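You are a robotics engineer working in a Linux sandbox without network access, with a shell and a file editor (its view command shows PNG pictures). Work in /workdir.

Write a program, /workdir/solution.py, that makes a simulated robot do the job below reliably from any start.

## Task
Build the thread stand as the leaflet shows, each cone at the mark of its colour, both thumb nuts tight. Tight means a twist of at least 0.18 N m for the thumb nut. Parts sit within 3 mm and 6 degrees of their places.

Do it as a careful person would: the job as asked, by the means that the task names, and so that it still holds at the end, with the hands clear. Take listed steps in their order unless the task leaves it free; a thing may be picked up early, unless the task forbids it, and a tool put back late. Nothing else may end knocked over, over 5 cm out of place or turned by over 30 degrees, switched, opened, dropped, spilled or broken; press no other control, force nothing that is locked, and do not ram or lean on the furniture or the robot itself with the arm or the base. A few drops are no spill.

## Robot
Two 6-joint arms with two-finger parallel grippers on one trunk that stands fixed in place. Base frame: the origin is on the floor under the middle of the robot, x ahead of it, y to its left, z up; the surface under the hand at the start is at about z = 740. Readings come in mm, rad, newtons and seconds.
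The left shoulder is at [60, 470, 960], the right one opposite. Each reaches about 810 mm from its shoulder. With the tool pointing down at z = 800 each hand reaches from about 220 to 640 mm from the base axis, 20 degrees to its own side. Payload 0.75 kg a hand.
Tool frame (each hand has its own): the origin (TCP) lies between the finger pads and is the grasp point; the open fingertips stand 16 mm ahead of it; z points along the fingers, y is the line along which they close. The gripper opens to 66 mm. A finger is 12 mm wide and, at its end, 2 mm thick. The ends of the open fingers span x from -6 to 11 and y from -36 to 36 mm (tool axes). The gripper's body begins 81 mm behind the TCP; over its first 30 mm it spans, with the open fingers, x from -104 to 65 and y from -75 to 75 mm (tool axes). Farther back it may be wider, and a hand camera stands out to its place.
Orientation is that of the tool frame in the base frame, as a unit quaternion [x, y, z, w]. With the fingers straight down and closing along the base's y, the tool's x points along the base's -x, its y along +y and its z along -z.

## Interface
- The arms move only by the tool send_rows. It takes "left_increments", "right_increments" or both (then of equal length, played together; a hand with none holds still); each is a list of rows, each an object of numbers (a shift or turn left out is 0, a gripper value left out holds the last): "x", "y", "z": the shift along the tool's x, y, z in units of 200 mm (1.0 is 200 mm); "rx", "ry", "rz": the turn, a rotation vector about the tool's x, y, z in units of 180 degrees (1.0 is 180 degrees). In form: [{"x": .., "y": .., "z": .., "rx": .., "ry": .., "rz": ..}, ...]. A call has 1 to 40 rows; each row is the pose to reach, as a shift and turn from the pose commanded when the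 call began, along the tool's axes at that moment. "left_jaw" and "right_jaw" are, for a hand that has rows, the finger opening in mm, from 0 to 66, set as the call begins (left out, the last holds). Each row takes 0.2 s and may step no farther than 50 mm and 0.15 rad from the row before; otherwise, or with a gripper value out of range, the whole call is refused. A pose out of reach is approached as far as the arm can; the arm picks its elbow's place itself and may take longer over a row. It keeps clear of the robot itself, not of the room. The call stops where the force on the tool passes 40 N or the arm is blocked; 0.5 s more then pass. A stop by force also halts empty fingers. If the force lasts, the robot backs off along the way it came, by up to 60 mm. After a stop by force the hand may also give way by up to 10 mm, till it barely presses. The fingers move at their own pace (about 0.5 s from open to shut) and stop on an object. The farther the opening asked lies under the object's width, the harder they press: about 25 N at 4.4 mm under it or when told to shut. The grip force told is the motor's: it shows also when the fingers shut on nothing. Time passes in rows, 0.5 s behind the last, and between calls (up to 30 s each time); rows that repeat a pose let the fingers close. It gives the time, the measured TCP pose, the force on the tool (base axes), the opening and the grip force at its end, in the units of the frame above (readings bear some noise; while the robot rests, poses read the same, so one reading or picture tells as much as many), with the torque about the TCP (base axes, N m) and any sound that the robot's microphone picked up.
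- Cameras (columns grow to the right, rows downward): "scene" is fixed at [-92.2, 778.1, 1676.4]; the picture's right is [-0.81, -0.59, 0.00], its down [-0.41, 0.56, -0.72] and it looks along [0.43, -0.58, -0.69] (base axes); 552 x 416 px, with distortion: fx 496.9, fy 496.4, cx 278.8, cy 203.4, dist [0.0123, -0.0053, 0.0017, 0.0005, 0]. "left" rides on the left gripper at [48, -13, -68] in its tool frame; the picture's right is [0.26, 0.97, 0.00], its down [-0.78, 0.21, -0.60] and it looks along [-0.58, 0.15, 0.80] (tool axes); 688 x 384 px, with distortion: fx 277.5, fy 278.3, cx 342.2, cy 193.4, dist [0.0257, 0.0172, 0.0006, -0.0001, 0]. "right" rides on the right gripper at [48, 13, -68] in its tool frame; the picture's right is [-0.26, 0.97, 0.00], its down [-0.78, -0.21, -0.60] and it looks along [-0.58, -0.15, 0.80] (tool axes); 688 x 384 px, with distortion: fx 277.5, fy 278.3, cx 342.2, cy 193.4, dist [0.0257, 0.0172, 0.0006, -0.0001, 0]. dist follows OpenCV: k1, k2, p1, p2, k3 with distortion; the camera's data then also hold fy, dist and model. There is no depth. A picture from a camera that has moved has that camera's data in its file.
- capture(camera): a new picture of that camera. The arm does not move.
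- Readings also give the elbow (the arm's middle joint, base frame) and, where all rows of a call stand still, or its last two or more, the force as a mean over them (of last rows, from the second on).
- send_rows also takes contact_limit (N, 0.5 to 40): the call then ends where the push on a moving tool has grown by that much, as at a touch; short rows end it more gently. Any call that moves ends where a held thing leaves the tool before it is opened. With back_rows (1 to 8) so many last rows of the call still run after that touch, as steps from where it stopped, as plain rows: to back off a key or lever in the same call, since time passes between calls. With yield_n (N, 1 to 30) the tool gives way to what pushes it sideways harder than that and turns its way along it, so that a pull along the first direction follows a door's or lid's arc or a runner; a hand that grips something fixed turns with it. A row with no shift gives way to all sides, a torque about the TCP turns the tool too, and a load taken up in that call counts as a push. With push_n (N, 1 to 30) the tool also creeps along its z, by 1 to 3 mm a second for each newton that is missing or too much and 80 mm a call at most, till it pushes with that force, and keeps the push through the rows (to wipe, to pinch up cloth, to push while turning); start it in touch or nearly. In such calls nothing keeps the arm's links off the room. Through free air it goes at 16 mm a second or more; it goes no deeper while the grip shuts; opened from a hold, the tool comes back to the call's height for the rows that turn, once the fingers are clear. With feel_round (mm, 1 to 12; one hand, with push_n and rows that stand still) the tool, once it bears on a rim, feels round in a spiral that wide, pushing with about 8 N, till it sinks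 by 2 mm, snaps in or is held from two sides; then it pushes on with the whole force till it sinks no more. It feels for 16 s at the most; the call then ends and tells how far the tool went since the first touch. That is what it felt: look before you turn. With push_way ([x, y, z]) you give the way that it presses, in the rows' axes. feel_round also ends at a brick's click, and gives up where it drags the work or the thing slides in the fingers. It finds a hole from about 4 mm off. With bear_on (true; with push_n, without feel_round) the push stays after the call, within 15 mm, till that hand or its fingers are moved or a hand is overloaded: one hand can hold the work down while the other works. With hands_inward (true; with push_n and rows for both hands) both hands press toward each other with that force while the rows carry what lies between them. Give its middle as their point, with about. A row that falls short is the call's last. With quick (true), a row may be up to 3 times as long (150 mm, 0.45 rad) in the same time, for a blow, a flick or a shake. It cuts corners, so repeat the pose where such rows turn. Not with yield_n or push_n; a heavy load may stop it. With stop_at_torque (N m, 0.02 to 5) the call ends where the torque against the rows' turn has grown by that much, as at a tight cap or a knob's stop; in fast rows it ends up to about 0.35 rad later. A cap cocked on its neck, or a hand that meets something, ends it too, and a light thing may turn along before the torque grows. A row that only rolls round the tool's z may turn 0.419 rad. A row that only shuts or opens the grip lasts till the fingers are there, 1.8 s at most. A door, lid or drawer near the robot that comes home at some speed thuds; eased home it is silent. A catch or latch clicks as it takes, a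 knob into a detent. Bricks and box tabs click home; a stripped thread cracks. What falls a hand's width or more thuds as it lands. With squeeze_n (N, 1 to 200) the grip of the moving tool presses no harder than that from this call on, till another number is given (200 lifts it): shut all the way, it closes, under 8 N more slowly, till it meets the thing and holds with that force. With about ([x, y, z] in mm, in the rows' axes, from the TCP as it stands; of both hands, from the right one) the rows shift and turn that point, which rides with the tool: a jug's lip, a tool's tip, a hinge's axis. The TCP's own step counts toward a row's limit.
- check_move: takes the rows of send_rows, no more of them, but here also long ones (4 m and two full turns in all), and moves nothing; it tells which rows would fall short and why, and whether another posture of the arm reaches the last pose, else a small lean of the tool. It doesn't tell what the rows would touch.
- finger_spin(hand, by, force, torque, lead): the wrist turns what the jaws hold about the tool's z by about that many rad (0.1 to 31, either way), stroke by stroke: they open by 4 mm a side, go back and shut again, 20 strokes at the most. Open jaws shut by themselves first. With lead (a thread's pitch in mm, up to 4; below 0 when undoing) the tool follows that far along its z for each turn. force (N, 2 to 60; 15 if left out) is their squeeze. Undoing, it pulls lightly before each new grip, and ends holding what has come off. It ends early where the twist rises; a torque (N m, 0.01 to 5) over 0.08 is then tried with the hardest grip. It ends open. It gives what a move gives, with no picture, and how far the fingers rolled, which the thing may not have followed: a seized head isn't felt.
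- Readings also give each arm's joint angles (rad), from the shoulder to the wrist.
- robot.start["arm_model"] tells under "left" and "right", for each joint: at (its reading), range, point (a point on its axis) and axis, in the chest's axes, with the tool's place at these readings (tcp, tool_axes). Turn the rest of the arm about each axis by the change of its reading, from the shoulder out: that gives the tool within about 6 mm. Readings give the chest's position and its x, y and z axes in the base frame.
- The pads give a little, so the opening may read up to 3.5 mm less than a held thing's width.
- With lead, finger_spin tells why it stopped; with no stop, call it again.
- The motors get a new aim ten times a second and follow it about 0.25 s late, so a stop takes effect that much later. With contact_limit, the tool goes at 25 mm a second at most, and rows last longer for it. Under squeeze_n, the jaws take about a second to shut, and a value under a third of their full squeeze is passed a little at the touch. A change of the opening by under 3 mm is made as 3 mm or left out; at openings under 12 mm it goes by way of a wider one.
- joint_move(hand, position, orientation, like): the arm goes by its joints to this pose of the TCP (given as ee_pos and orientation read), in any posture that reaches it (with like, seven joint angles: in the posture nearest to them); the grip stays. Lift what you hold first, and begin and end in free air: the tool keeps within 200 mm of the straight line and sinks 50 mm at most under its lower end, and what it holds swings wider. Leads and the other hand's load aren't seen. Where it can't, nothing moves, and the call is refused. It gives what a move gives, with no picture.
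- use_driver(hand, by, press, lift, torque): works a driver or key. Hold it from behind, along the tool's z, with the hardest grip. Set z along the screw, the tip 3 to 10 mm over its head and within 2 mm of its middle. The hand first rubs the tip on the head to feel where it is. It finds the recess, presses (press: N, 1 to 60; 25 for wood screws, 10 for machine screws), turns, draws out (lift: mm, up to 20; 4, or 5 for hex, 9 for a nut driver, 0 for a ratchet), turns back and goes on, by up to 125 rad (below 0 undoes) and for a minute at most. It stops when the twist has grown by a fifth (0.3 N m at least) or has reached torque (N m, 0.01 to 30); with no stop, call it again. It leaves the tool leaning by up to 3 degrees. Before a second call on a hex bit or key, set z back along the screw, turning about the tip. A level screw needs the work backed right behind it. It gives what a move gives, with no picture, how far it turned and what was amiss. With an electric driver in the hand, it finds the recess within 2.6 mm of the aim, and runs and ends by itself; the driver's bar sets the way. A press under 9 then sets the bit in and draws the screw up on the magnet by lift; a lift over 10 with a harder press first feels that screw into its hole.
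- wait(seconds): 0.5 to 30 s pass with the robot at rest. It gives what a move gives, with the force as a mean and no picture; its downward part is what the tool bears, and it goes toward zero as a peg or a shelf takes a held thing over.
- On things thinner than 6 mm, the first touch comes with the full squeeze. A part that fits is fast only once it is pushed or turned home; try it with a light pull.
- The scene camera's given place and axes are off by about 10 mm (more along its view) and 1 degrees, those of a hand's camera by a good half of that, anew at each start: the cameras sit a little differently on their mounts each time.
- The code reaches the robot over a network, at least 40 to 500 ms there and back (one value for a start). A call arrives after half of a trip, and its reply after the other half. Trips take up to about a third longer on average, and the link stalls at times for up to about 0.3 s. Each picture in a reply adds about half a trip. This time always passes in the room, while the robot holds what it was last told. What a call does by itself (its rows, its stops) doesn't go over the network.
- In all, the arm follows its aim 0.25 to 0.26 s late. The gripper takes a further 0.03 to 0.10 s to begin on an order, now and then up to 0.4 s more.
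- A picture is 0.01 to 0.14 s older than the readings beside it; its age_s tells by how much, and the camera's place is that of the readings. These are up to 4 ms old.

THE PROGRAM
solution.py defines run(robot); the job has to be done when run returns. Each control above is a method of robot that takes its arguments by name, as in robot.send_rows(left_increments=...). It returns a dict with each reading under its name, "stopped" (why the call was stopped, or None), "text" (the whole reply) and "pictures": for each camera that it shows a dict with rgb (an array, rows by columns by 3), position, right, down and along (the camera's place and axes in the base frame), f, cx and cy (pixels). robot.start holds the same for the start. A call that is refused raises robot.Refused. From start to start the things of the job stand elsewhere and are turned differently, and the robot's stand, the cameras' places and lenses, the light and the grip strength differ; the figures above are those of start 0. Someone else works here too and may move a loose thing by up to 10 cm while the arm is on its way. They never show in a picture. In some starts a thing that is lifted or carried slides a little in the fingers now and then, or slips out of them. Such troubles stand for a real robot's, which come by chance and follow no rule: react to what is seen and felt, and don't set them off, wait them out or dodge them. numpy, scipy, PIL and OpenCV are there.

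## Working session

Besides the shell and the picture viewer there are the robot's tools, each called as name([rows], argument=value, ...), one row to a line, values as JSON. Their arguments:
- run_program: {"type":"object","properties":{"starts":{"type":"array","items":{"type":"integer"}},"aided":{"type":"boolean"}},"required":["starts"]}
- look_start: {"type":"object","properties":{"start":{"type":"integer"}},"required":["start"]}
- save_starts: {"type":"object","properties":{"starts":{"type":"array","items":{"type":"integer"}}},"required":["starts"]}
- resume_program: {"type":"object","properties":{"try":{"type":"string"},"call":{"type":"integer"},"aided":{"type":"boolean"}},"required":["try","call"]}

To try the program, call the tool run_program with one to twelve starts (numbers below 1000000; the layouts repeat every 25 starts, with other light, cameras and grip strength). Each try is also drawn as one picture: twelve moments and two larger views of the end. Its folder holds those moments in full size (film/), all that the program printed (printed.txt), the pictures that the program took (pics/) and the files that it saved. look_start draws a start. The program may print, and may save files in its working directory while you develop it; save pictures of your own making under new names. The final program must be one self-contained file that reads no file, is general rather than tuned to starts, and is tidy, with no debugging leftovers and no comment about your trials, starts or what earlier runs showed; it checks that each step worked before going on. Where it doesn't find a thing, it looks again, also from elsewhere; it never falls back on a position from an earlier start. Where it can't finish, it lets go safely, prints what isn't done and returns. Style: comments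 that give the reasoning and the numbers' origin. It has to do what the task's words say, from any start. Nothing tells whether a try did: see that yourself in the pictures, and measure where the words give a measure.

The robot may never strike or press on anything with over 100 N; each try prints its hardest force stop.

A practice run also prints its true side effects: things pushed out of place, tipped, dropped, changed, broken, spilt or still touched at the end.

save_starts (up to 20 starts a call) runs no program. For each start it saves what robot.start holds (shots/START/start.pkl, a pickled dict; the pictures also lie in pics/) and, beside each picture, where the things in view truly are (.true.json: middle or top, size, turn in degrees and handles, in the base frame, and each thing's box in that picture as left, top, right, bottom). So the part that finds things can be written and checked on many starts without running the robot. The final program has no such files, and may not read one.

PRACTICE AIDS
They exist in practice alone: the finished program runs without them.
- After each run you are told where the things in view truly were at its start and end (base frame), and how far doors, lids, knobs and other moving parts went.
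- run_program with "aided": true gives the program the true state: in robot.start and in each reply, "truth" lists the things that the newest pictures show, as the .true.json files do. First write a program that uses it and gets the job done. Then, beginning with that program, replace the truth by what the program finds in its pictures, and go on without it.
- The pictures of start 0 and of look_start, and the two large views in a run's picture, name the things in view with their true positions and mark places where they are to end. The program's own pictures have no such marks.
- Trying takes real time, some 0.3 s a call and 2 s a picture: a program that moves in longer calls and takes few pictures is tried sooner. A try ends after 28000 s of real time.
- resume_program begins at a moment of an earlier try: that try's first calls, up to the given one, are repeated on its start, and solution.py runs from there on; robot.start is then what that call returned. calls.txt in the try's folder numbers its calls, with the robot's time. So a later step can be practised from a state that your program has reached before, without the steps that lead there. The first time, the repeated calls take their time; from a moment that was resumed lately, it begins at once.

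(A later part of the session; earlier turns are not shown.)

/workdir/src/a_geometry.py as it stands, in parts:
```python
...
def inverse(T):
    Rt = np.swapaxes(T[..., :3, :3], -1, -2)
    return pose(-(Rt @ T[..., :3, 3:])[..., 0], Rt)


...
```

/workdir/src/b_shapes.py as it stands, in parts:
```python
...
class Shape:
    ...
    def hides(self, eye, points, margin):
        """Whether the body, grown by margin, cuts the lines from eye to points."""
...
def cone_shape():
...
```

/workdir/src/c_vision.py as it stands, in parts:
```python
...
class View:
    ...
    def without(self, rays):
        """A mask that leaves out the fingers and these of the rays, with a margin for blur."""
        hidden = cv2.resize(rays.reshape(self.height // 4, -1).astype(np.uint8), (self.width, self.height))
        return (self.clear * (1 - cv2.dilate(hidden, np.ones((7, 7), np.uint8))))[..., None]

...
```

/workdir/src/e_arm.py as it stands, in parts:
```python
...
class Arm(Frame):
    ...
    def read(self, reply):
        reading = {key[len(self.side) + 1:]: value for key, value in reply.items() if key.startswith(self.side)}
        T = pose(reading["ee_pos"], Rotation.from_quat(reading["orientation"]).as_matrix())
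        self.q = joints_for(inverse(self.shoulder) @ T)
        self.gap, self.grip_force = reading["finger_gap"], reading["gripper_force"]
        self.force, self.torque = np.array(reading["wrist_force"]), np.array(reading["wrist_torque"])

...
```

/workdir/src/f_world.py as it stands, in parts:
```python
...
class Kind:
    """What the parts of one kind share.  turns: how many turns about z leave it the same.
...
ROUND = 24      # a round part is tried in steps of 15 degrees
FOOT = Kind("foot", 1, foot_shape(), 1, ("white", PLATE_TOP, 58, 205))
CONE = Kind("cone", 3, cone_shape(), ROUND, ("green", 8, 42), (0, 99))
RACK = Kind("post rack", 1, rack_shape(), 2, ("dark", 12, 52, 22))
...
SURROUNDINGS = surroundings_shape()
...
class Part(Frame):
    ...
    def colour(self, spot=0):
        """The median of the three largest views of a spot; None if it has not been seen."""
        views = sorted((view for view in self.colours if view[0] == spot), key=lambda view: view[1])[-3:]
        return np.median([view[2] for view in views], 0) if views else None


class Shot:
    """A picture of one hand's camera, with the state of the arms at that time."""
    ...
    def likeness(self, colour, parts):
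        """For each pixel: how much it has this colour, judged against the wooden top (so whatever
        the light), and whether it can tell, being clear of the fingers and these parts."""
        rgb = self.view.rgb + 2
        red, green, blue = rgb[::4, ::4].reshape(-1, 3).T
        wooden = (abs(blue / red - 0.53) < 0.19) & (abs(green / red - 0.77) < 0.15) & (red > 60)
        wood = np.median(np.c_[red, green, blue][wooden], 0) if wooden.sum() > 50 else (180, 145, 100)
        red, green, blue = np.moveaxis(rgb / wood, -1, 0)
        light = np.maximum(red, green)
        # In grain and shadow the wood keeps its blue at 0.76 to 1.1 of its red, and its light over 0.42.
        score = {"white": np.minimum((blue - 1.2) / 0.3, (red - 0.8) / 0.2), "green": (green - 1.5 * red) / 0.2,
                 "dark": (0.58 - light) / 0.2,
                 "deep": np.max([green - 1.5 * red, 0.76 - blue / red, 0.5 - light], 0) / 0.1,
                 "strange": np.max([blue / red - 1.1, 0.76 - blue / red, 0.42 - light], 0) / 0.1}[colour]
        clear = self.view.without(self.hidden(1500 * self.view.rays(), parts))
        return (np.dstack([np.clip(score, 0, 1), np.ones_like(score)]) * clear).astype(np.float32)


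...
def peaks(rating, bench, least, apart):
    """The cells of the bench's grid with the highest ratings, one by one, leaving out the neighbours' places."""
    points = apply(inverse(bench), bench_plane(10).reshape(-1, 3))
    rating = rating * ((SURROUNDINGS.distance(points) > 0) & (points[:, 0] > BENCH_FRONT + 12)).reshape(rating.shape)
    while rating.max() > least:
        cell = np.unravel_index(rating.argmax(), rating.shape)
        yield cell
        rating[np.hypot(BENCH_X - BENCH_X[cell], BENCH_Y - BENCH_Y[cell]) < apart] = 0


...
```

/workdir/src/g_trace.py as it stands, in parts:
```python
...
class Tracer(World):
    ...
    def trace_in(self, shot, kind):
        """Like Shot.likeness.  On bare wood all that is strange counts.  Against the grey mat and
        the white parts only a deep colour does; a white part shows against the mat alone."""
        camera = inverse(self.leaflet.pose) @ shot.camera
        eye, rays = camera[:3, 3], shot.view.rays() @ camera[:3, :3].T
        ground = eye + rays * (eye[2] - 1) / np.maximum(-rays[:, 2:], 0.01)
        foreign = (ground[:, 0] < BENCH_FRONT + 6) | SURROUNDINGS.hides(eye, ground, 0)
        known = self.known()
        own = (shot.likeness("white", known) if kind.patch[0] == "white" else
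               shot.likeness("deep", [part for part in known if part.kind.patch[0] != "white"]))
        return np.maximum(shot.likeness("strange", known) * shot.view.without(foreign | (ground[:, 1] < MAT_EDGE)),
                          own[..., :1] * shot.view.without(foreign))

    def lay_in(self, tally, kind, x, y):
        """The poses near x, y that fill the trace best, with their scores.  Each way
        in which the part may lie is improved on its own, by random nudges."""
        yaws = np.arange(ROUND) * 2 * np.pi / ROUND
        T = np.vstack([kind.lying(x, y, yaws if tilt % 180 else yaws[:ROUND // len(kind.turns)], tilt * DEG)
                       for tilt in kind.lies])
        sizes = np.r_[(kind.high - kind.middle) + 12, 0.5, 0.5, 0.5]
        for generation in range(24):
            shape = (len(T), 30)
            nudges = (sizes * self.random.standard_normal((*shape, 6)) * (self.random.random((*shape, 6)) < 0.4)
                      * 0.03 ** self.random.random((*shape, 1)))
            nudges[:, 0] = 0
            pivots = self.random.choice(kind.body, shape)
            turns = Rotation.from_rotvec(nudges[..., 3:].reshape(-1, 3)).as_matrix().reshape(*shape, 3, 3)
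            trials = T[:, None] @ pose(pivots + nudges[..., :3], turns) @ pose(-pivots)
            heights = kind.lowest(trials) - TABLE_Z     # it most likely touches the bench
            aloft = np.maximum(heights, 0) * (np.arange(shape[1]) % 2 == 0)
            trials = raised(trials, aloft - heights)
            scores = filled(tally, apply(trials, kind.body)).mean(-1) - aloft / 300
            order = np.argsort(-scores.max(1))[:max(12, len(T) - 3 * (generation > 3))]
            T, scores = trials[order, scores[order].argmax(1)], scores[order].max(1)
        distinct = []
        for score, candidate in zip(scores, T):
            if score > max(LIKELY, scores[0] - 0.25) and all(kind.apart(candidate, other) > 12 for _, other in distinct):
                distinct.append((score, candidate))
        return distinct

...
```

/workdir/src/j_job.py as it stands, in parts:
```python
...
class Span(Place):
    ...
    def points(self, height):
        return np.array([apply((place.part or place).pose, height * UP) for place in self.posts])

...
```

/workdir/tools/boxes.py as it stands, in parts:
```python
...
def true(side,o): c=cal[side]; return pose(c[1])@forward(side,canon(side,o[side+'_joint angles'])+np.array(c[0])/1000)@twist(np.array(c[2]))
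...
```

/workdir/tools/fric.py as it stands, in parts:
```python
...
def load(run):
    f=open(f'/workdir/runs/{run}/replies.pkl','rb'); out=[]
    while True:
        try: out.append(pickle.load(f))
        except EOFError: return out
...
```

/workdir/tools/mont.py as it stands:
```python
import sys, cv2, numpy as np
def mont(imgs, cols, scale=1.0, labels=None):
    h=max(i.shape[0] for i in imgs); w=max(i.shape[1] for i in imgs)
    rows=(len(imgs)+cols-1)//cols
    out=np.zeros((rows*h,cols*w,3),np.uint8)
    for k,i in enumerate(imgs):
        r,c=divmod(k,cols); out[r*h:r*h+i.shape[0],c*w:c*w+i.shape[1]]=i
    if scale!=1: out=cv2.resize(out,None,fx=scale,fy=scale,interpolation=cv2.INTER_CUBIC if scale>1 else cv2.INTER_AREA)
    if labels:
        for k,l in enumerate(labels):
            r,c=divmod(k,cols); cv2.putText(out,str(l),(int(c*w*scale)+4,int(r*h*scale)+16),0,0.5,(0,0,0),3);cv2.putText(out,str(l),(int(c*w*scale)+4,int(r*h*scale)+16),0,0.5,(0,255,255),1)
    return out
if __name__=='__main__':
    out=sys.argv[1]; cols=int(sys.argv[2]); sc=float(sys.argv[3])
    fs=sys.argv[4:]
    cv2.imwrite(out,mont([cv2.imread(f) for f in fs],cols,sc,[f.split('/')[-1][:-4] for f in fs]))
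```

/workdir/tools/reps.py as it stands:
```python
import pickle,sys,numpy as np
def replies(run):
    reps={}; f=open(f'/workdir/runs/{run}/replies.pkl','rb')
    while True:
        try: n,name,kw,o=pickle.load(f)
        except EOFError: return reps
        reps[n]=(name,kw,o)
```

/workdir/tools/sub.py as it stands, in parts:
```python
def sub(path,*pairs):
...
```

```bash
cd /workdir; export OMP_NUM_THREADS=1; (timeout 560 python tools/offfix.py hnd 0 1 2 3 4 5 6 7 8 9 > /tmp/fa.txt 2>&1 &); timeout 560 python tools/offfix.py hnd 10 11 12 13 14 15 16 17 18 19 > /tmp/fb.txt 2>&1; sleep 5; cat /tmp/fa.txt /tmp/fb.txt | grep -c " ok"; cat /tmp/fa.txt /tmp/fb.txt | grep -v " ok" | cut -c1-230; tail -1 /tmp/fa.txt /tmp/fb.txt
```

```text
89
2.7 nut [512.  70. 749.] t180 ax157 STUCK  pL35>35:13 pL35>35:12 cL20>20:9 cL30>30:10 cL20>20:9 bL10>10:13 nL10>10:12 FAIL FAIL 120s
10.5 holder [505.  -7. 753.] t98 ax-97 STUCK  hL25>25:12 FAIL FAIL 19s
10.17 OFF the bench
10.18 nut [573. -41. 754.] t90 ax-58 STUCK  FAIL FAIL 12s
12.18 OFF the bench
13.19 nut [606. -24. 754.] t90 ax-53 STUCK  FAIL FAIL 11stail: option used in invalid context -- 1
```

```bash
cd /workdir; tail -qn1 runs/017_start*/printed.txt; grep -h "calls" runs/017_start*/printed.txt; tail -n1 /tmp/fa.txt; tail -n1 /tmp/fb.txt; python - <<'E'
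import json,glob
for f in sorted(glob.glob('shots/[0-3]/pics/*scene*.true.json'))[:4]:
    for t in json.load(open(f)):
        if 'bar' in t['name']: print(f,t)
E
grep -h -E "HARNESS.*bar|RECOVER bar" runs/018*/log.txt; for s in 1 2 6; do python - <<E
import re
L=open('/workdir/runs/017_start$s/log.txt').read()
print('looks',len(re.findall('look cpu',L)),sum(map(float,re.findall(r'look cpu ([\d.]+)',L))),'travel',sum(map(float,re.findall(r'travel .* cpu ([\d.]+)',L))),'plan',sum(map(float,re.findall(r'plan cpu ([\d.]+)',L))))
E
done
```

```text
calls 888 sim 1502 real 2697 cpu 68
calls 936 sim 1534 real 2697 cpu 72
calls 290 sim 631 real 880 cpu 57
calls 871 sim 1348 real 2404 cpu 63
calls 453 sim 804 real 1185 cpu 66
calls 663 sim 1010 real 1651 cpu 79
calls 888 sim 1502 real 2697 cpu 68
calls 936 sim 1534 real 2697 cpu 72
calls 290 sim 631 real 880 cpu 57
calls 871 sim 1348 real 2404 cpu 63
calls 453 sim 804 real 1185 cpu 66
calls 663 sim 1010 real 1651 cpu 79
3.6 holder [514. 269. 753.] t99 ax-170 ok  (hfL4>9:11 t104@559,238) (hfL41>49:9 t11@375,-155) 21s
15.6 nut [497.  99. 749.] t180 ax-123 ok  (nfL45>30:6 t108@534,149) (nfL38>40:10 t18@558,-32) 22s
#35 t84 HARNESS drops bar from [355.  47. 866.] tilt 14
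#46 t112 RECOVER bar belief [327.  46. 744.] tilt 0 truth [329.0, 38.0, 744.0] tilt 180
HARNESS bar #38 ok after 1 actions 23s belief [327.  46. 744.] tilt 0 truth [329.0, 38.0, 744.0] tilt 180
#87 t201 HARNESS drops bar from [369.  41. 827.] tilt 2
#97 t222 RECOVER bar belief [368.  40. 760.] tilt 0 truth [370.0, 30.0, 760.0] tilt 180
HARNESS bar #90 ok after 1 actions 16s belief [368.  40. 760.] tilt 0 truth [370.0, 30.0, 760.0] tilt 180
#134 t305 HARNESS drops bar from [368.  40. 815.] tilt 8
HARNESS bar #137 STUCK after 4 actions 517s belief [368.  40. 823.] tilt 9 truth [368.0, 27.0, 760.0] tilt 180
looks 177 25.1 travel 10.0 plan 0
looks 191 27.8 travel 10.6 plan 0
looks 181 24.8 travel 10.0 plan 0Traceback (most recent call last):
  File "<stdin>", line 4, in <module>
TypeError: string indices must be integers, not 'str'
```

```bash
cd /workdir; sed -n 1,60p tools/devlib.py; grep -h -i "bar" runs/018_start*/log.txt | head -40 | cut -c1-220
```

```text
import sys,json,pickle,time
sys.path.insert(0,'/workdir/tools')
from mont import mont
np.set_printoptions(precision=2, suppress=True, linewidth=170)
NAMES={'thread stand foot':FOOT,'square post':POST,'cone dish':DISH,'cone holder':HOLDER,'thumb nut':NUT,'binding thread cone':CONE,'thread guide bar':BAR}
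def truth_of(st):
    tr={}
    for c in ['scene','left','right']:
        for x in json.load(open(f'/workdir/shots/{st}/pics/000_{c}.true.json'))['things']: tr[tuple(x['centre'])]=x
    return list(tr.values())
def true_pose(t): return standing(*t['centre'][:2],t['foot_top_z'][0],0. if NAMES[t['name']].round else (t['yaw']+90)*DEG)
def report(w,truth,out=print):
    s=''
    for p in w.parts:
        c=[true_pose(t) for t in truth if NAMES.get(t['name']) is p.kind]
        if p.lost: s+=f' {p.kind.name}:LOST'
        elif c:
            d=min((p.pose[:3,3]-T[:3,3] for T in c),key=np.linalg.norm); s+=f' {p.kind.name[:4]}:{d[0]:.1f},{d[1]:.1f}'
    out(s)
def overlay(shot):
    im=np.clip(shot.view.rgb,0,255).astype(np.uint8)[:,:,::-1].copy()
    for part,f in list(shot.fits.items())+list(getattr(shot,'rejected',{}).items()):
        ok=shot.fits.get(part) is f
        for p,w in zip(f.samples.uv,f.found): cv2.circle(im,tuple((p*16).astype(int)),11,((255,0,0) if ok else (0,160,0)) if w>.4 else (0,0,255),-1,cv2.LINE_AA,4)
        c=np.clip(np.median(f.samples.uv,0),(0,10),(640,380)).astype(int)
        for col,th in(((0,0,0),3),((0,255,255) if ok else (80,80,255),1)): cv2.putText(im,'%d/%d'%(100*f.support,f.amount),tuple(c+8),0,0.38,col,th,cv2.LINE_AA)
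    return im
def zoom(shot,part,size=440,fit=None,plain=False):
    f=fit or shot.fits[part]; uv=f.samples.uv; c=(uv.min(0)+uv.max(0))/2; h=max(np.ptp(uv,axis=0).max()/2+12,20); k=size/2/h
    M=np.array([[k,0,size/2-k*c[0]],[0,k,size/2-k*c[1]]]); im=cv2.warpAffine(np.clip(shot.view.rgb*shot.view.gain,0,255).astype(np.uint8)[:,:,::-1],M,(size,size),flags=cv2.INTER_CUBIC)
    if not plain:
        for p,w in zip(uv@M[:,:2].T+M[:,2],f.found): cv2.circle(im,tuple((p*16).astype(int)),20,(255,0,0) if w>.4 else (255,0,255),-1,cv2.LINE_AA,4)
    return im
 foot:5.8,0.9 cone:5.5,0.6 cone:5.5,0.9 cone:5.9,0.9 post:6.6,0.4 post:7.5,1.0 bar:5.5,0.5 dish:5.9,0.5 dish:5.4,0.2 dish:5.5,0.7 hold:5.5,0.5 hold:5.9,0.6 hold:5.6,0.4 thum:5.9,0.7 thum:5.5,0.7
  #64 t147 l look cpu 0.1: cone[-0.7  0.3 -0. ][-0.  0.  0.] cone[-0.7  0.3  0. ][ 0. -0. -0.] cone[78/9][ 1.  -1.2 -0. ][0. 0. 0.] post [-0.7  0.2  0. ][0. 0. 0.] bar[-0.7  0.3  0. ][ 0. -0.  0.] holde[-0.7  0.3  0. ][-
 foot:-7.2,0.7 cone:-6.7,1.7 cone:-7.0,1.1 cone:-6.2,0.6 post:-5.8,0.6 post:-5.8,0.6 bar:-6.6,0.7 dish:-7.6,0.3 dish:-7.1,0.4 dish:-7.3,1.3 hold:-7.1,1.1 hold:-6.6,0.3 hold:-6.6,1.0 thum:-7.0,0.3 thum:-7.2,1.0
 foot:-1.2,-2.7 cone:-1.1,-2.0 cone:-0.2,-2.7 cone:-0.2,-2.2 post:0.1,-2.7 post:0.4,-2.3 bar:-1.2,-2.0 dish:-2.2,-3.6 dish:-2.6,-2.8 dish:-1.7,-2.2 hold:-1.6,-3.1 hold:-1.7,-2.6 hold:-1.1,-2.8 thum:-1.9,-3.4 thum:-1.3,-3
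  #69 t154 l look cpu 0.2: foot[97/5][1.9 0.  0. ][-0.  0.  0.] cone[1.8 0.  0. ][-0.  0.  0.] cone[ 1.8  0.1 -0. ][-0.  0.  0.] cone[ 1.8  0.1 -0. ][-0. -0. -0.] post [ 1.9  0.1 -0. ][-0.  0.  0.] bar[97/17][ 1.9  0.  -
 foot:2.0,-3.2 cone:2.8,-3.7 cone:2.8,-4.1 cone:2.4,-2.8 post:3.1,-4.5 post:2.0,-4.7 bar:1.8,-3.1 dish:1.5,-3.1 dish:0.4,-4.1 dish:1.5,-4.1 hold:1.7,-4.0 hold:2.0,-3.8 hold:2.3,-3.6 thum:1.7,-3.5 thum:1.6,-3.9
 foot:-2.1,12.3 cone:-12.6,13.0 cone:-15.3,7.4 cone:-11.5,21.5 post:-7.7,16.0 post:-7.7,18.0 bar:-1.0,7.7 dish:8.7,15.0 dish:9.3,21.6 dish:9.2,9.4 hold:-2.9,17.3 hold:0.7,18.9 hold:-11.6,17.5 thum:3.5,16.2 thum:5.1,18.1
#21 t44 PICK bar at [293.  56. 754.] by left lean 10 score 13.2
  #33 t80 l look cpu 0.2: foot[71/13] bar*[83/30][-0.1 -0.2  0.2][ 0.2 -0.   0.1]
#35 t84 HARNESS drops bar from [355.  47. 866.] tilt 14
   LOSE bar
#46 t112 RECOVER bar belief [327.  46. 744.] tilt 0 truth [329.0, 38.0, 744.0] tilt 180
HARNESS bar #38 ok after 1 actions 23s belief [327.  46. 744.] tilt 0 truth [329.0, 38.0, 744.0] tilt 180
#72 t171 PICK bar at [327.  46. 740.] by left lean 10 score 6.2
  #85 t198 l look cpu 0.2: foot[72/20] bar*[87/30]
#87 t201 HARNESS drops bar from [369.  41. 827.] tilt 2
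   LOSE bar
#97 t222 RECOVER bar belief [368.  40. 760.] tilt 0 truth [370.0, 30.0, 760.0] tilt 180
HARNESS bar #90 ok after 1 actions 16s belief [368.  40. 760.] tilt 0 truth [370.0, 30.0, 760.0] tilt 180
#121 t276 PICK bar at [369.  40. 756.] by left lean 10 score 9.9
  #132 t301 l look cpu 0.2: bar*[84/30]
#134 t305 HARNESS drops bar from [368.  40. 815.] tilt 8
   LOSE bar
HARNESS bar #137 STUCK after 4 actions 517s belief [368.  40. 823.] tilt 9 truth [368.0, 27.0, 760.0] tilt 180
 foot:1.3,-3.2 cone:1.9,-1.9 cone:1.8,-2.3 cone:3.3,-2.3 post:2.8,-2.8 post:4.0,-2.3 bar:1.8,-2.7 dish:0.9,-2.4 dish:1.4,-2.9 dish:1.7,-2.3 hold:1.7,-2.6 hold:2.0,-3.1 hold:1.9,-2.4 thum:1.5,-2.9 thum:2.0,-2.5
```

```bash
cd /workdir; python - <<'E'
import json,glob
for st in range(0,8):
    for t in json.load(open(f'shots/{st}/pics/000_scene.true.json'))['things']:
        if 'bar' in t['name']: print(st,{k:v for k,v in t.items() if k!='box'})
E
grep -l "PICK bar" runs/018*/log.txt; sed -n 1,30p runs/018_start4/log.txt | cut -c1-250
```

```text
0 {'name': 'thread guide bar', 'centre': [310.0, 89.0, 758.0], 'size': [404.0, 24.0, 8.0], 'yaw': -91.0, 'tilt': 0, 'foot_top_z': [754.0, 762.0]}
1 {'name': 'thread guide bar', 'centre': [316.0, 116.0, 758.0], 'size': [404.0, 24.0, 8.0], 'yaw': -78.0, 'tilt': 0, 'foot_top_z': [754.0, 762.0]}
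2 {'name': 'thread guide bar', 'centre': [305.0, 117.0, 758.0], 'size': [404.0, 24.0, 8.0], 'yaw': -93.0, 'tilt': 0, 'foot_top_z': [754.0, 762.0]}
3 {'name': 'thread guide bar', 'centre': [302.0, 191.0, 758.0], 'size': [404.0, 24.0, 8.0], 'yaw': -95.0, 'tilt': 0, 'foot_top_z': [754.0, 762.0]}
4 {'name': 'thread guide bar', 'centre': [294.0, 48.0, 758.0], 'size': [404.0, 24.0, 8.0], 'yaw': -91.0, 'tilt': 0, 'foot_top_z': [754.0, 762.0]}
5 {'name': 'thread guide bar', 'centre': [323.0, 116.0, 758.0], 'size': [404.0, 24.0, 8.0], 'yaw': -91.0, 'tilt': 0, 'foot_top_z': [754.0, 762.0]}
6 {'name': 'thread guide bar', 'centre': [310.0, 135.0, 758.0], 'size': [404.0, 24.0, 8.0], 'yaw': -82.0, 'tilt': 0, 'foot_top_z': [754.0, 762.0]}
6 {'name': 'bar rest', 'centre': [310.0, 135.0, 747.0], 'size': [172.0, 48.0, 14.0], 'yaw': -82.0, 'tilt': 0, 'foot_top_z': [740.0, 754.0]}
7 {'name': 'thread guide bar', 'centre': [338.0, 167.0, 758.0], 'size': [404.0, 24.0, 8.0], 'yaw': -88.0, 'tilt': 0, 'foot_top_z': [754.0, 762.0]}
runs/018_start4/log.txt
  #2 t5 r travel [ 250. -400. 1040.] miss [ 0.9 -0.2  0.9] cpu 0.1 dur 4.6
  #4 t10 l travel [ 300.  200. 1080.] miss [ 0.5  1.3 -2.3] cpu 0.2 dur 5.9
  #6 t14 l travel [ 420.  140. 1060.] miss [-0.7  1.2 -0.2] cpu 0.1 dur 3.4
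  #8 t18 l travel [ 440.  420. 1070.] miss [ 2.  -0.3 -0.2] cpu 0.1 dur 4.4
  #10 t21 l travel [ 270.  450. 1080.] miss [1.1 0.7 0. ] cpu 0.1 dur 3.1
  #12 t25 l travel [ 250.  560. 1060.] miss [-0.7 -1.2  0.2] cpu 0.1 dur 3.4
  #13 t31 r travel [ 400. -100. 1040.] miss [-0.5  1.2 -0.8] cpu 0.2 dur 6.1
  #15 t34 r travel [ 270.  -40. 1080.] miss [-0.  -0.3  1.2] cpu 0.1 dur 3.2
  #17 t38 r travel [ 400. -220. 1050.] miss [-1.3  0.2  1.7] cpu 0.1 dur 3.8
  #19 t41 r travel [ 270. -260. 1060.] miss [-0.1  0.  -0.2] cpu 0.1 dur 3.0
  #21 t44 r travel [ 250. -400. 1040.] miss [1.4 0.2 1.5] cpu 0.1 dur 3.4
leaflet [637.6   48.67 740.  ] zeros [array([ 31.,   1.,  -7.,  26.,  -0., -17.]), array([ 30., -10.,  20.,  24., -14., -14.])]
 foot:-2.1,12.3 cone:-12.6,13.0 cone:-15.3,7.4 cone:-11.5,21.5 post:-7.7,16.0 post:-7.7,18.0 bar:-1.0,7.7 dish:8.7,15.0 dish:9.3,21.6 dish:9.2,9.4 hold:-2.9,17.3 hold:0.7,18.9 hold:-11.6,17.5 thum:3.5,16.2 thum:5.1,18.1
== checkpoint 21
#21 t44 PICK bar at [293.  56. 754.] by left lean 10 score 13.2
   #22 t62 l jaw (44,) -> 44.0 f0.0 F [ 0.3  1.5 -0.7]
  #23 t68 l travel [292.  79. 910.] miss [-0.07 -1.95  0.72] cpu 0.3 dur 5.7
  #24 t68 l look cpu 0.3: foot[70/33][-0.3 -0.   0. ][-0.  0. -0.]
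  #25 t70 l travel [293.  64. 822.] miss [-0.31 -0.48  0.13] cpu 0.1 dur 2.8
  #26 t70 l look cpu 0.2: foot[83/22][-0.2  0.   0. ][-0.  0. -0.]
   #27 t73 l glide z45.5 miss [0.37 0.35 0.09] rot [ 0.27 -0.06 -0.32] F [-1.2  2.2  1. ] g44.0 lag [ 6  6  9 -2  7  6] 
  #28 t73 l look cpu 0.2: foot[76/18]
   #29 t75 l glide z32.3 miss [ 0.03 -0.75  0.45] rot [-0.09 -0.01 -0.03] F [-1.8  2.7  1.4] g44.0 lag [ 4  6  8 -1  6  2] 
   #30 t77 l glide z27.4 miss [ 0.01 -0.4  -0.04] rot [0.09 0.15 0.12] F [-1.8  3.2  1.8] g44.0 lag [ 0  8  5  5 12 -2] 
   #31 t78 l jaw (0,) -> 23.5 f25.0 F [-2.1  1.8  0.5]
   #32 t80 l glide z39.0 miss [-1.19  2.23 -2.97] rot [0.12 0.51 0.1 ] F [ 0.1  0.2 -4.5] g23.5 lag [ 1 50 15  1 -4  2] 
  #33 t80 l look cpu 0.2: foot[71/13] bar*[83/30][-0.1 -0.2  0.2][ 0.2 -0.   0.1]
   #35 t84 l glide z126.7 miss [-0.42  0.98 -0.39] rot [0.11 0.29 0.02] F [-3.1  4.  -2.5] g23.5 lag [ 2  9 15 -2 -4  3] 
#35 t84 HARNESS drops bar from [355.  47. 866.] tilt 14
   #37 t88 l jaw (0,) -> 0.0 f19.6 F [ 0.4 -0.5  0.6]
```

```bash
cd /workdir; grep -H -E "HARNESS" runs/018*/log.txt | grep -E "cone|post" | cut -c1-200; cat tools/offtrace.py tools/ckload.py
```

```text
runs/018_start0/log.txt:#34 t75 HARNESS drops cone from [573. 351. 821.] tilt 6
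runs/018_start0/log.txt:HARNESS cone #36 ok after 3 actions 69s belief [290. 342. 827.] tilt 0 truth [284.0, 342.0, 824.0] tilt 0
runs/018_start0/log.txt:#79 t174 HARNESS drops cone from [274. 329. 822.] tilt 8
runs/018_start0/log.txt:HARNESS cone #81 STUCK after 4 actions 326s belief [283. 319. 909.] tilt 8 truth [284.0, 344.0, 846.0] tilt 0
runs/018_start3/log.txt:#35 t74 HARNESS drops post from [606. 362. 784.] tilt 4
runs/018_start3/log.txt:HARNESS post #37 STUCK after 8 actions 188s belief [620. 235. 763.] tilt 99 truth [618.0, 239.0, 763.0] tilt 99
runs/018_start5/log.txt:#61 t142 HARNESS drops cone from [681. 408. 793.] tilt 2
runs/018_start5/log.txt:HARNESS cone #63 STUCK after 8 actions 202s belief [748. 493. 773.] tilt 96 truth [743.0, 494.0, 774.0] tilt 96
exec(open('/workdir/tools/ckload.py').read())
def drawpose(sh,kind,T,im,col):
    S=inverse(sh.camera)@T; pts,_,_,look,_=kind.shape.edges(inverse(S)[:3,3]); uv=sh.view.pixels(apply(S,pts[~np.isnan(look[:,0])]))
    for p in uv: cv2.circle(im,tuple((np.clip(p,-50,2000)*16).astype(int)),10,col,-1,cv2.LINE_AA,4)
TALLY=[0]; _T=Tally.__init__
def _ti(s,*a): _T(s,*a); TALLY[0]=s
Tally.__init__=_ti
def desc(kind,T): return f'{apply(T,kind.middle).round()} tilt {tilt_of(T)/DEG:.0f} az {np.arctan2(T[1,2],T[0,2])/DEG:.0f}'
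def test(run,ns,verbose=True,pic=None):
    w,_=load_shot(run,ns[0]); w.trail=[]
    for p in w.parts: p.strayed=True
    lost=w.lost(); kind=lost[0].kind; _b=Tracer.bear_out; _l=Tracer.lay_in
    def bear(s,kind,T):
        r=_b(s,kind,T)
        if verbose: print('     ',desc(kind,T),'fill %.2f'%filled(TALLY[0],apply(T,kind.body)).mean(),'->',desc(kind,r[1]),'%.2f'%r[0])
        return r
    Tracer.bear_out=bear
    for n in ns:
        _,sh=load_shot(run,n,w)
        for p in w.known([w.rests]): w.match(sh,p)
        w.trail=w.trail[-5:]+[sh]; shots=list(w.trail); t=time.time(); known=w.known(); hints=w.trace()
        print(n,'%.1fs'%(time.time()-t),'hints',[h.mean(0).round().tolist() for h in hints[:4]],'' if w.lost() else 'FOUND '+desc(kind,lost[0].pose))
        if not w.lost(): break
    Tracer.bear_out=_b
    if pic:
        ims=[]
        for sh in shots[-4:]:
            im=np.clip(sh.view.rgb*sh.view.gain,0,255).astype(np.uint8)[:,:,::-1].copy(); l=lost[0].lost; lost[0].lost=True; m=w.trace_in(sh,kind); lost[0].lost=l
            if not lost[0].lost: drawpose(sh,kind,lost[0].pose,im,(255,0,255))
            ims.append(np.hstack([im,np.dstack([m[...,1]*100,m[...,0]*255,m[...,0]*255]).astype(np.uint8)]))
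        cv2.imwrite(pic,np.vstack(ims))
    return w
if __name__=='__main__': test(sys.argv[1],list(map(int,sys.argv[2:])),pic='/workdir/v/a.png')
import glob,pickle,sys,time,json,os
for f in sorted(glob.glob('/workdir/src/[a-z]_*.py')): exec(open(f).read())
exec(open('/workdir/tools/devlib.py').read())
def restore(path,robot=None):
    kinds={k.name:k for k in globals().values() if isinstance(k,Kind)}
    class U(pickle.Unpickler):
        def persistent_load(_,i): return kinds[i[1]] if i[0]=='kind' else robot if i[0]=='robot' else globals()[i[1]]
    return U(open(path,'rb')).load()
exec(open('/workdir/tools/reps.py').read())
_RC={}
def load_shot(run,n,w=None):
    """the world just before look n, and that shot"""
    if run not in _RC:
        reps=replies(run); pics=[p for p in sorted(glob.glob(f'/workdir/runs/{run}/pics/*.png'),key=lambda p:int(os.path.basename(p).split('_')[0])) if not os.path.basename(p).startswith('000')]
        _RC[run]=reps,dict(zip([k for k in sorted(reps) if reps[k][0]=='capture'],pics))
    reps,pics=_RC[run]; w0=restore(f'/workdir/runs/{run}/lk/{n:04d}.pkl'); side=reps[n][1]['camera']; arm=getattr(w0,side)
    pic=dict(reps[n][2]['pictures'][side]); pic['rgb']=cv2.imread(pics[n])[:,:,::-1]
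    sh=Shot(arm,arm.q,w0.other(arm),View(pic)); sh.mask_fingers(); sh.n=n; sh.truth=reps[n][2].get('truth')
    if w: sh.arm=getattr(w,side)
    return w or w0,sh
```

```bash
cd /workdir; export OMP_NUM_THREADS=1; grep -n -E "look cpu" runs/018_start0/log.txt | awk '{print $2}' | tr '\n' ' ' | cut -c1-400; echo; python tools/offtrace.py 018_start0 $(grep -E "look cpu" runs/018_start0/log.txt | awk '{gsub("#","",$1); if ($1>81) print $1}' | head -7) | cut -c1-200 | tail -40
```

```text
#23 #25 #27 #32 #38 #40 #42 #45 #47 #49 #55 #58 #61 #64 #66 #68 #70 #72 #77 #83 #85 #87 #89 #91 #93 #95 #98 #100 #102 #104 #106 #108 #110 #112 #114 #116 #119 #121 #124 #126 #129 #131 #134 #137 #139 #141 #143 #145 #147 #150 #152 #155 #157 #159 #161 #163 

83 1.1s hints [[449.0, 374.0, 792.0], [452.0, 374.0, 786.0], [453.0, 374.0, 786.0], [459.0, 374.0, 774.0]] 
85 1.7s hints [[437.0, 374.0, 806.0], [437.0, 376.0, 809.0], [437.0, 374.0, 806.0], [390.0, 385.0, 815.0]] 
      [436. 373. 830.] tilt 5 az -2 fill 0.95 -> [438. 378. 827.] tilt 0 az 53 0.90
      [439. 373. 832.] tilt 7 az -58 fill 0.94 -> [438. 378. 827.] tilt 0 az 34 0.90
      [440. 375. 824.] tilt 156 az 169 fill 0.77 -> [440. 375. 824.] tilt 156 az 169 0.00
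      [441. 375. 826.] tilt 164 az -166 fill 0.74 -> [441. 375. 826.] tilt 164 az -166 0.00
      [238. 370. 835.] tilt 14 az 124 fill 0.25 -> [238. 370. 835.] tilt 14 az 124 0.00
87 2.8s hints [[242.0, 365.0, 813.0]] 
      [250. 362. 816.] tilt 143 az -41 fill 0.31 -> [250. 362. 816.] tilt 143 az -41 0.00
89 1.5s hints [[238.0, 371.0, 834.0]] 
      [236. 366. 836.] tilt 15 az 140 fill 0.32 -> [236. 366. 836.] tilt 15 az 140 0.00
91 1.8s hints [[241.0, 362.0, 814.0]] 
      [237. 326. 797.] tilt 123 az 36 fill 0.27 -> [237. 326. 797.] tilt 123 az 36 0.00
      [226. 346. 799.] tilt 125 az -13 fill 0.25 -> [226. 346. 799.] tilt 125 az -13 0.00
93 2.5s hints [[221.0, 314.0, 808.0], [207.0, 351.0, 812.0]] 
      [237. 332. 811.] tilt 137 az 12 fill 0.36 -> [237. 332. 811.] tilt 137 az 12 0.00
95 2.2s hints [[221.0, 329.0, 828.0]] 
```

View /workdir/v/a.png

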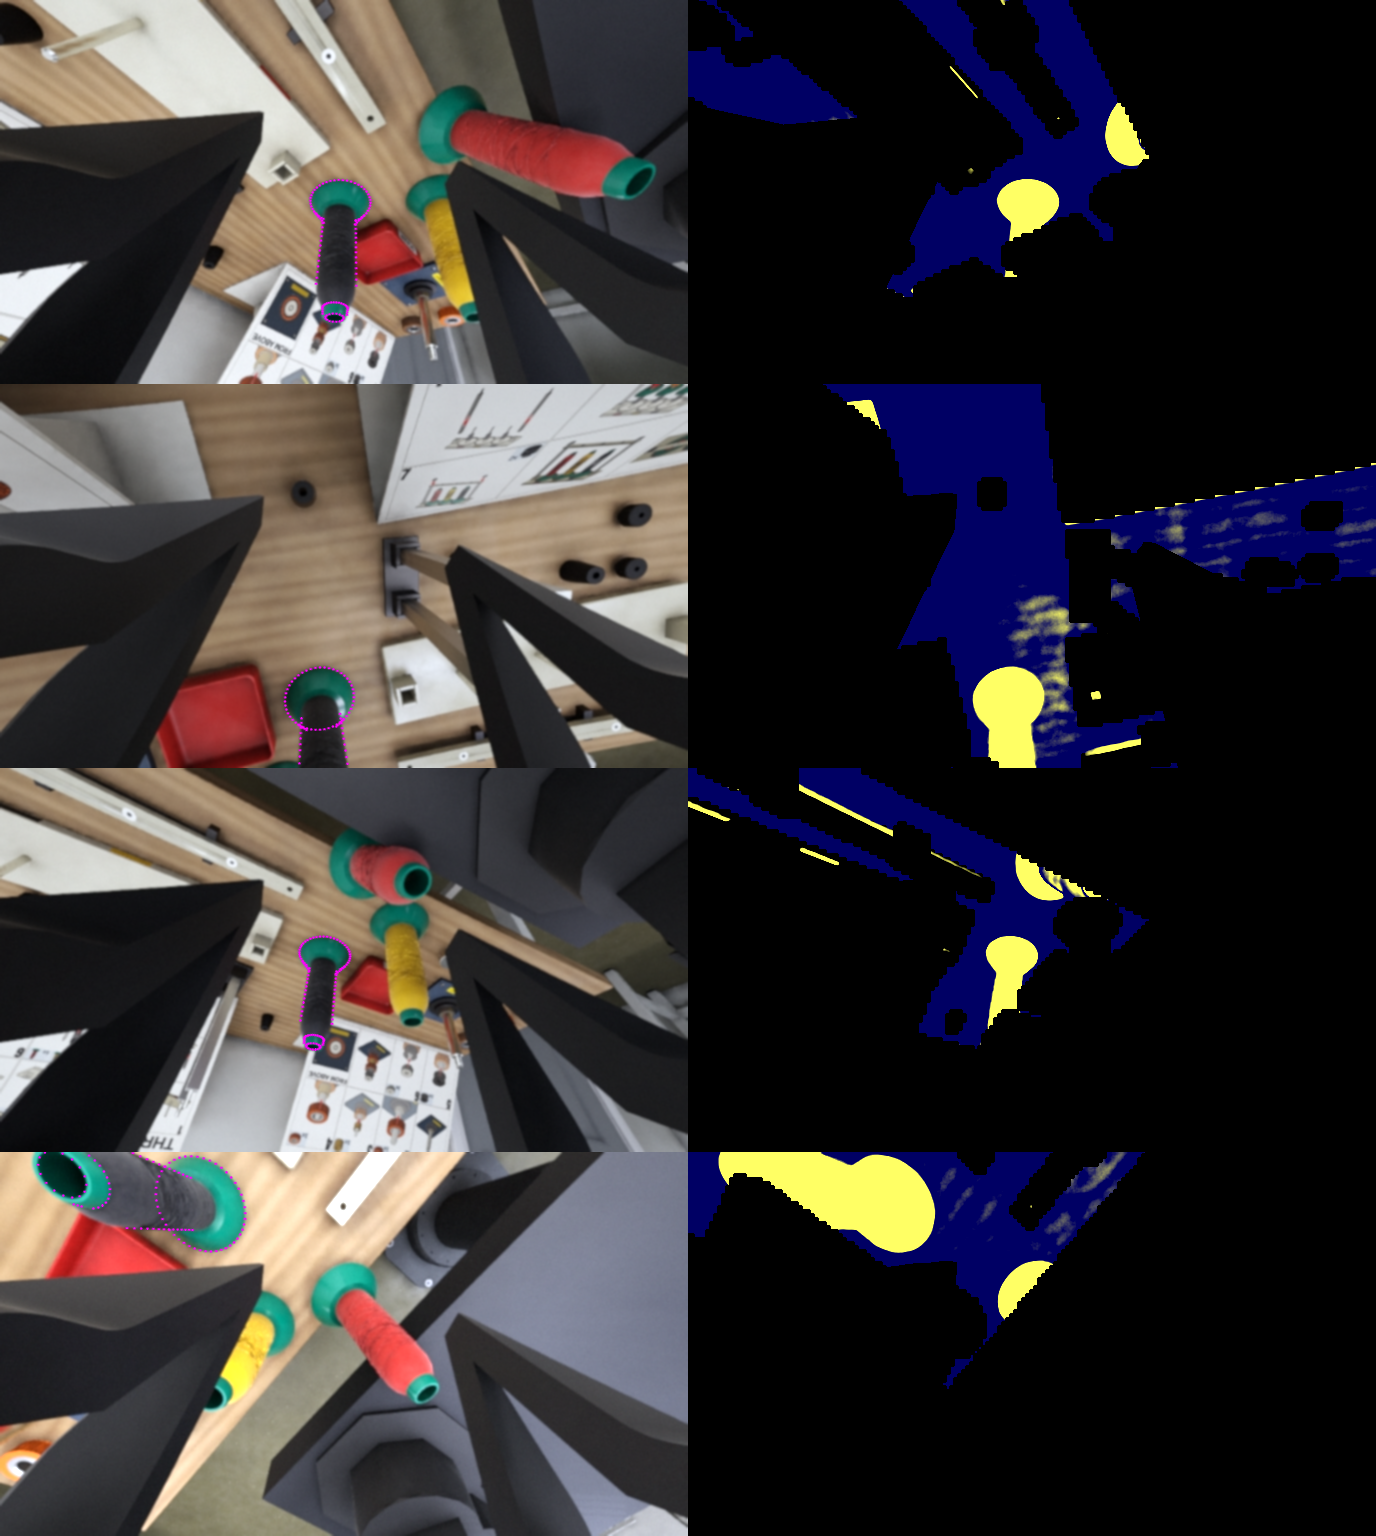

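```bash
cd /workdir; export OMP_NUM_THREADS=1; pkill -f offfix; cat tools/sub.py; cp -r src old/src_$(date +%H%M); python - <<'E'
exec(open('/workdir/tools/sub.py').read())
sub('src/f_world.py',
 ('''        score = {"white": np.minimum((blue - 1.2) / 0.3, (red - 0.8) / 0.2), "green": (green - 1.5 * red) / 0.2,
                 "dark": (0.58 - light) / 0.2,
                 "deep": np.max([green - 1.5 * red, 0.76 - blue / red, 0.5 - light], 0) / 0.1,
''','''        vivid = np.maximum(green - 1.5 * red, 0.76 - blue / red) / 0.1
        score = {"white": np.minimum((blue - 1.2) / 0.3, (red - 0.8) / 0.2), "green": (green - 1.5 * red) / 0.2,
                 "dark": (0.58 - light) / 0.2, "vivid": vivid, "deep": np.maximum(vivid, (0.5 - light) / 0.1),
'''),
 ('''CONE = Kind("cone", 3, cone_shape(), ROUND, ("green", 8, 42), (0, 99))''','''CONE = Kind("cone", 3, cone_shape(), ROUND, ("green", 8, 42), (0, 99, 45))'''),
 ('''(points[:, 0] > BENCH_FRONT + 12)''','''(points[:, 0] > BENCH_FRONT)'''))
sub('src/g_trace.py',
 (('''        """Like Shot.likeness.''','''    def lay_in'''),'''        """Like Shot.likeness.  On bare wood all that is strange counts.  Against the grey mat and the white
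        parts only a deep colour does, or white against the mat; before the bench only a vivid colour."""
        camera = inverse(self.leaflet.pose) @ shot.camera
        eye, rays = camera[:3, 3], shot.view.rays() @ camera[:3, :3].T
        ground = eye + rays * (eye[2] - 1) / np.maximum(-rays[:, 2:], 0.01)
        before = ground[:, 0] < BENCH_FRONT + 6
        foreign, known = before | SURROUNDINGS.hides(eye, ground, 0), self.known()
        own = (shot.likeness("white", known) if kind.patch[0] == "white" else
               shot.likeness("deep", [part for part in known if part.kind.patch[0] != "white"]))
        trace = np.maximum(shot.likeness("strange", known) * shot.view.without(foreign | (ground[:, 1] < MAT_EDGE)),
                           own[..., :1] * shot.view.without(foreign))
        return np.maximum(trace, shot.likeness("vivid", known)[..., :1] * shot.view.without(~before) * (kind is CONE))

'''),
 ('''            aloft = np.maximum(heights, 0) * (np.arange(shape[1]) % 2 == 0)''','''            aloft = np.maximum(heights, -20 * (kind is CONE)) * (np.arange(shape[1]) % 2 == 0)'''),
 ('''- aloft / 300''','''- np.abs(aloft) / 300'''))
E
sed -n 1,45p src/g_trace.py | tail -32;  python tools/offtrace.py 018_start0 $(grep -E "look cpu" runs/018_start0/log.txt | awk '{gsub("#","",$1); if ($1>81) print $1}' | head -7) | cut -c1-200 | tail -40; grep -n "def without" -A8 src/c_vision.py
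```

```text
def sub(path,*pairs):
    path='/workdir/'+path; s=open(path).read()
    for a,b in pairs:
        if isinstance(a,tuple):
            assert s.count(a[0])==1,(path,a[0],s.count(a[0])); i=s.index(a[0]); j=s.index(a[1],i) if a[1] else len(s); s=s[:i]+b+s[j:]
        else:
            assert s.count(a)==1,(path,a,s.count(a)); s=s.replace(a,b)
    open(path,'w').write(s)
class Tracer(World):
    """What is neither wood nor a known part leaves a trace in the shots.  A lost part is first
    laid into the space that all traces share, then fitted to the edges of each shot in turn."""

    def __init__(self, robot):
        super().__init__(robot)
        self.random = np.random.default_rng(0)

    def trace_in(self, shot, kind):
        """Like Shot.likeness.  On bare wood all that is strange counts.  Against the grey mat and the white
        parts only a deep colour does, or white against the mat; before the bench only a vivid colour."""
        camera = inverse(self.leaflet.pose) @ shot.camera
        eye, rays = camera[:3, 3], shot.view.rays() @ camera[:3, :3].T
        ground = eye + rays * (eye[2] - 1) / np.maximum(-rays[:, 2:], 0.01)
        before = ground[:, 0] < BENCH_FRONT + 6
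        foreign, known = before | SURROUNDINGS.hides(eye, ground, 0), self.known()
        own = (shot.likeness("white", known) if kind.patch[0] == "white" else
               shot.likeness("deep", [part for part in known if part.kind.patch[0] != "white"]))
        trace = np.maximum(shot.likeness("strange", known) * shot.view.without(foreign | (ground[:, 1] < MAT_EDGE)),
                           own[..., :1] * shot.view.without(foreign))
        return np.maximum(trace, shot.likeness("vivid", known)[..., :1] * shot.view.without(~before) * (kind is CONE))

    def lay_in(self, tally, kind, x, y):
        """The poses near x, y that fill the trace best, with their scores.  Each way
        in which the part may lie is improved on its own, by random nudges."""
        yaws = np.arange(ROUND) * 2 * np.pi / ROUND
        T = np.vstack([kind.lying(x, y, yaws if tilt % 180 else yaws[:ROUND // len(kind.turns)], tilt * DEG)
                       for tilt in kind.lies])
        sizes = np.r_[(kind.high - kind.middle) + 12, 0.5, 0.5, 0.5]
        for generation in range(24):
            shape = (len(T), 30)
            nudges = (sizes * self.random.standard_normal((*shape, 6)) * (self.random.random((*shape, 6)) < 0.4)
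83 1.6s hints [[454.0, 371.0, 786.0], [453.0, 373.0, 787.0], [454.0, 373.0, 779.0], [455.0, 373.0, 777.0]] 
85 2.6s hints [[435.0, 373.0, 800.0], [439.0, 374.0, 805.0], [435.0, 373.0, 793.0], [438.0, 371.0, 804.0]] 
      [432. 376. 829.] tilt 2 az -126 fill 0.99 -> [438. 378. 827.] tilt 0 az 70 0.90
      [442. 375. 830.] tilt 4 az -29 fill 0.98 -> [438. 378. 827.] tilt 0 az 41 0.90
      [220. 352. 830.] tilt 7 az -170 fill 0.82 -> [220. 352. 830.] tilt 7 az -170 0.00
      [221. 352. 831.] tilt 23 az -179 fill 0.84 -> [217. 353. 821.] tilt 23 az 179 0.53
      [221. 349. 819.] tilt 28 az -174 fill 0.87 -> [212. 352. 818.] tilt 27 az -180 0.74
      [217. 351. 821.] tilt 3 az -166 fill 0.83 -> [217. 351. 821.] tilt 3 az -166 0.00
      [225. 360. 837.] tilt 19 az 126 fill 0.79 -> [225. 360. 837.] tilt 19 az 126 0.00
      [218. 355. 830.] tilt 2 az -80 fill 0.80 -> [218. 355. 830.] tilt 2 az -80 0.00
      [217. 352. 835.] tilt 14 az 167 fill 0.79 -> [217. 352. 835.] tilt 14 az 167 0.00
      [219. 348. 821.] tilt 26 az -165 fill 0.84 -> [219. 348. 821.] tilt 26 az -165 0.00
      [214. 355. 818.] tilt 7 az 120 fill 0.82 -> [214. 355. 818.] tilt 7 az 120 0.00
87 4.8s hints [] FOUND [438. 378. 827.] tilt 0 az 88
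69:    def without(self, rays):
70-        """A mask that leaves out the fingers and these of the rays, with a margin for blur."""
71-        hidden = cv2.resize(rays.reshape(self.height // 4, -1).astype(np.uint8), (self.width, self.height))
72-        return (self.clear * (1 - cv2.dilate(hidden, np.ones((7, 7), np.uint8))))[..., None]
73-
74-    def samples(self, shape, T, hidden=None):
75-        """The edges of a shape at pose T (camera frame) that this picture can show."""
76-        eye = inverse(T)[:3, 3]
77-        points, tangent, into, look, group = shape.edges(eye)
```

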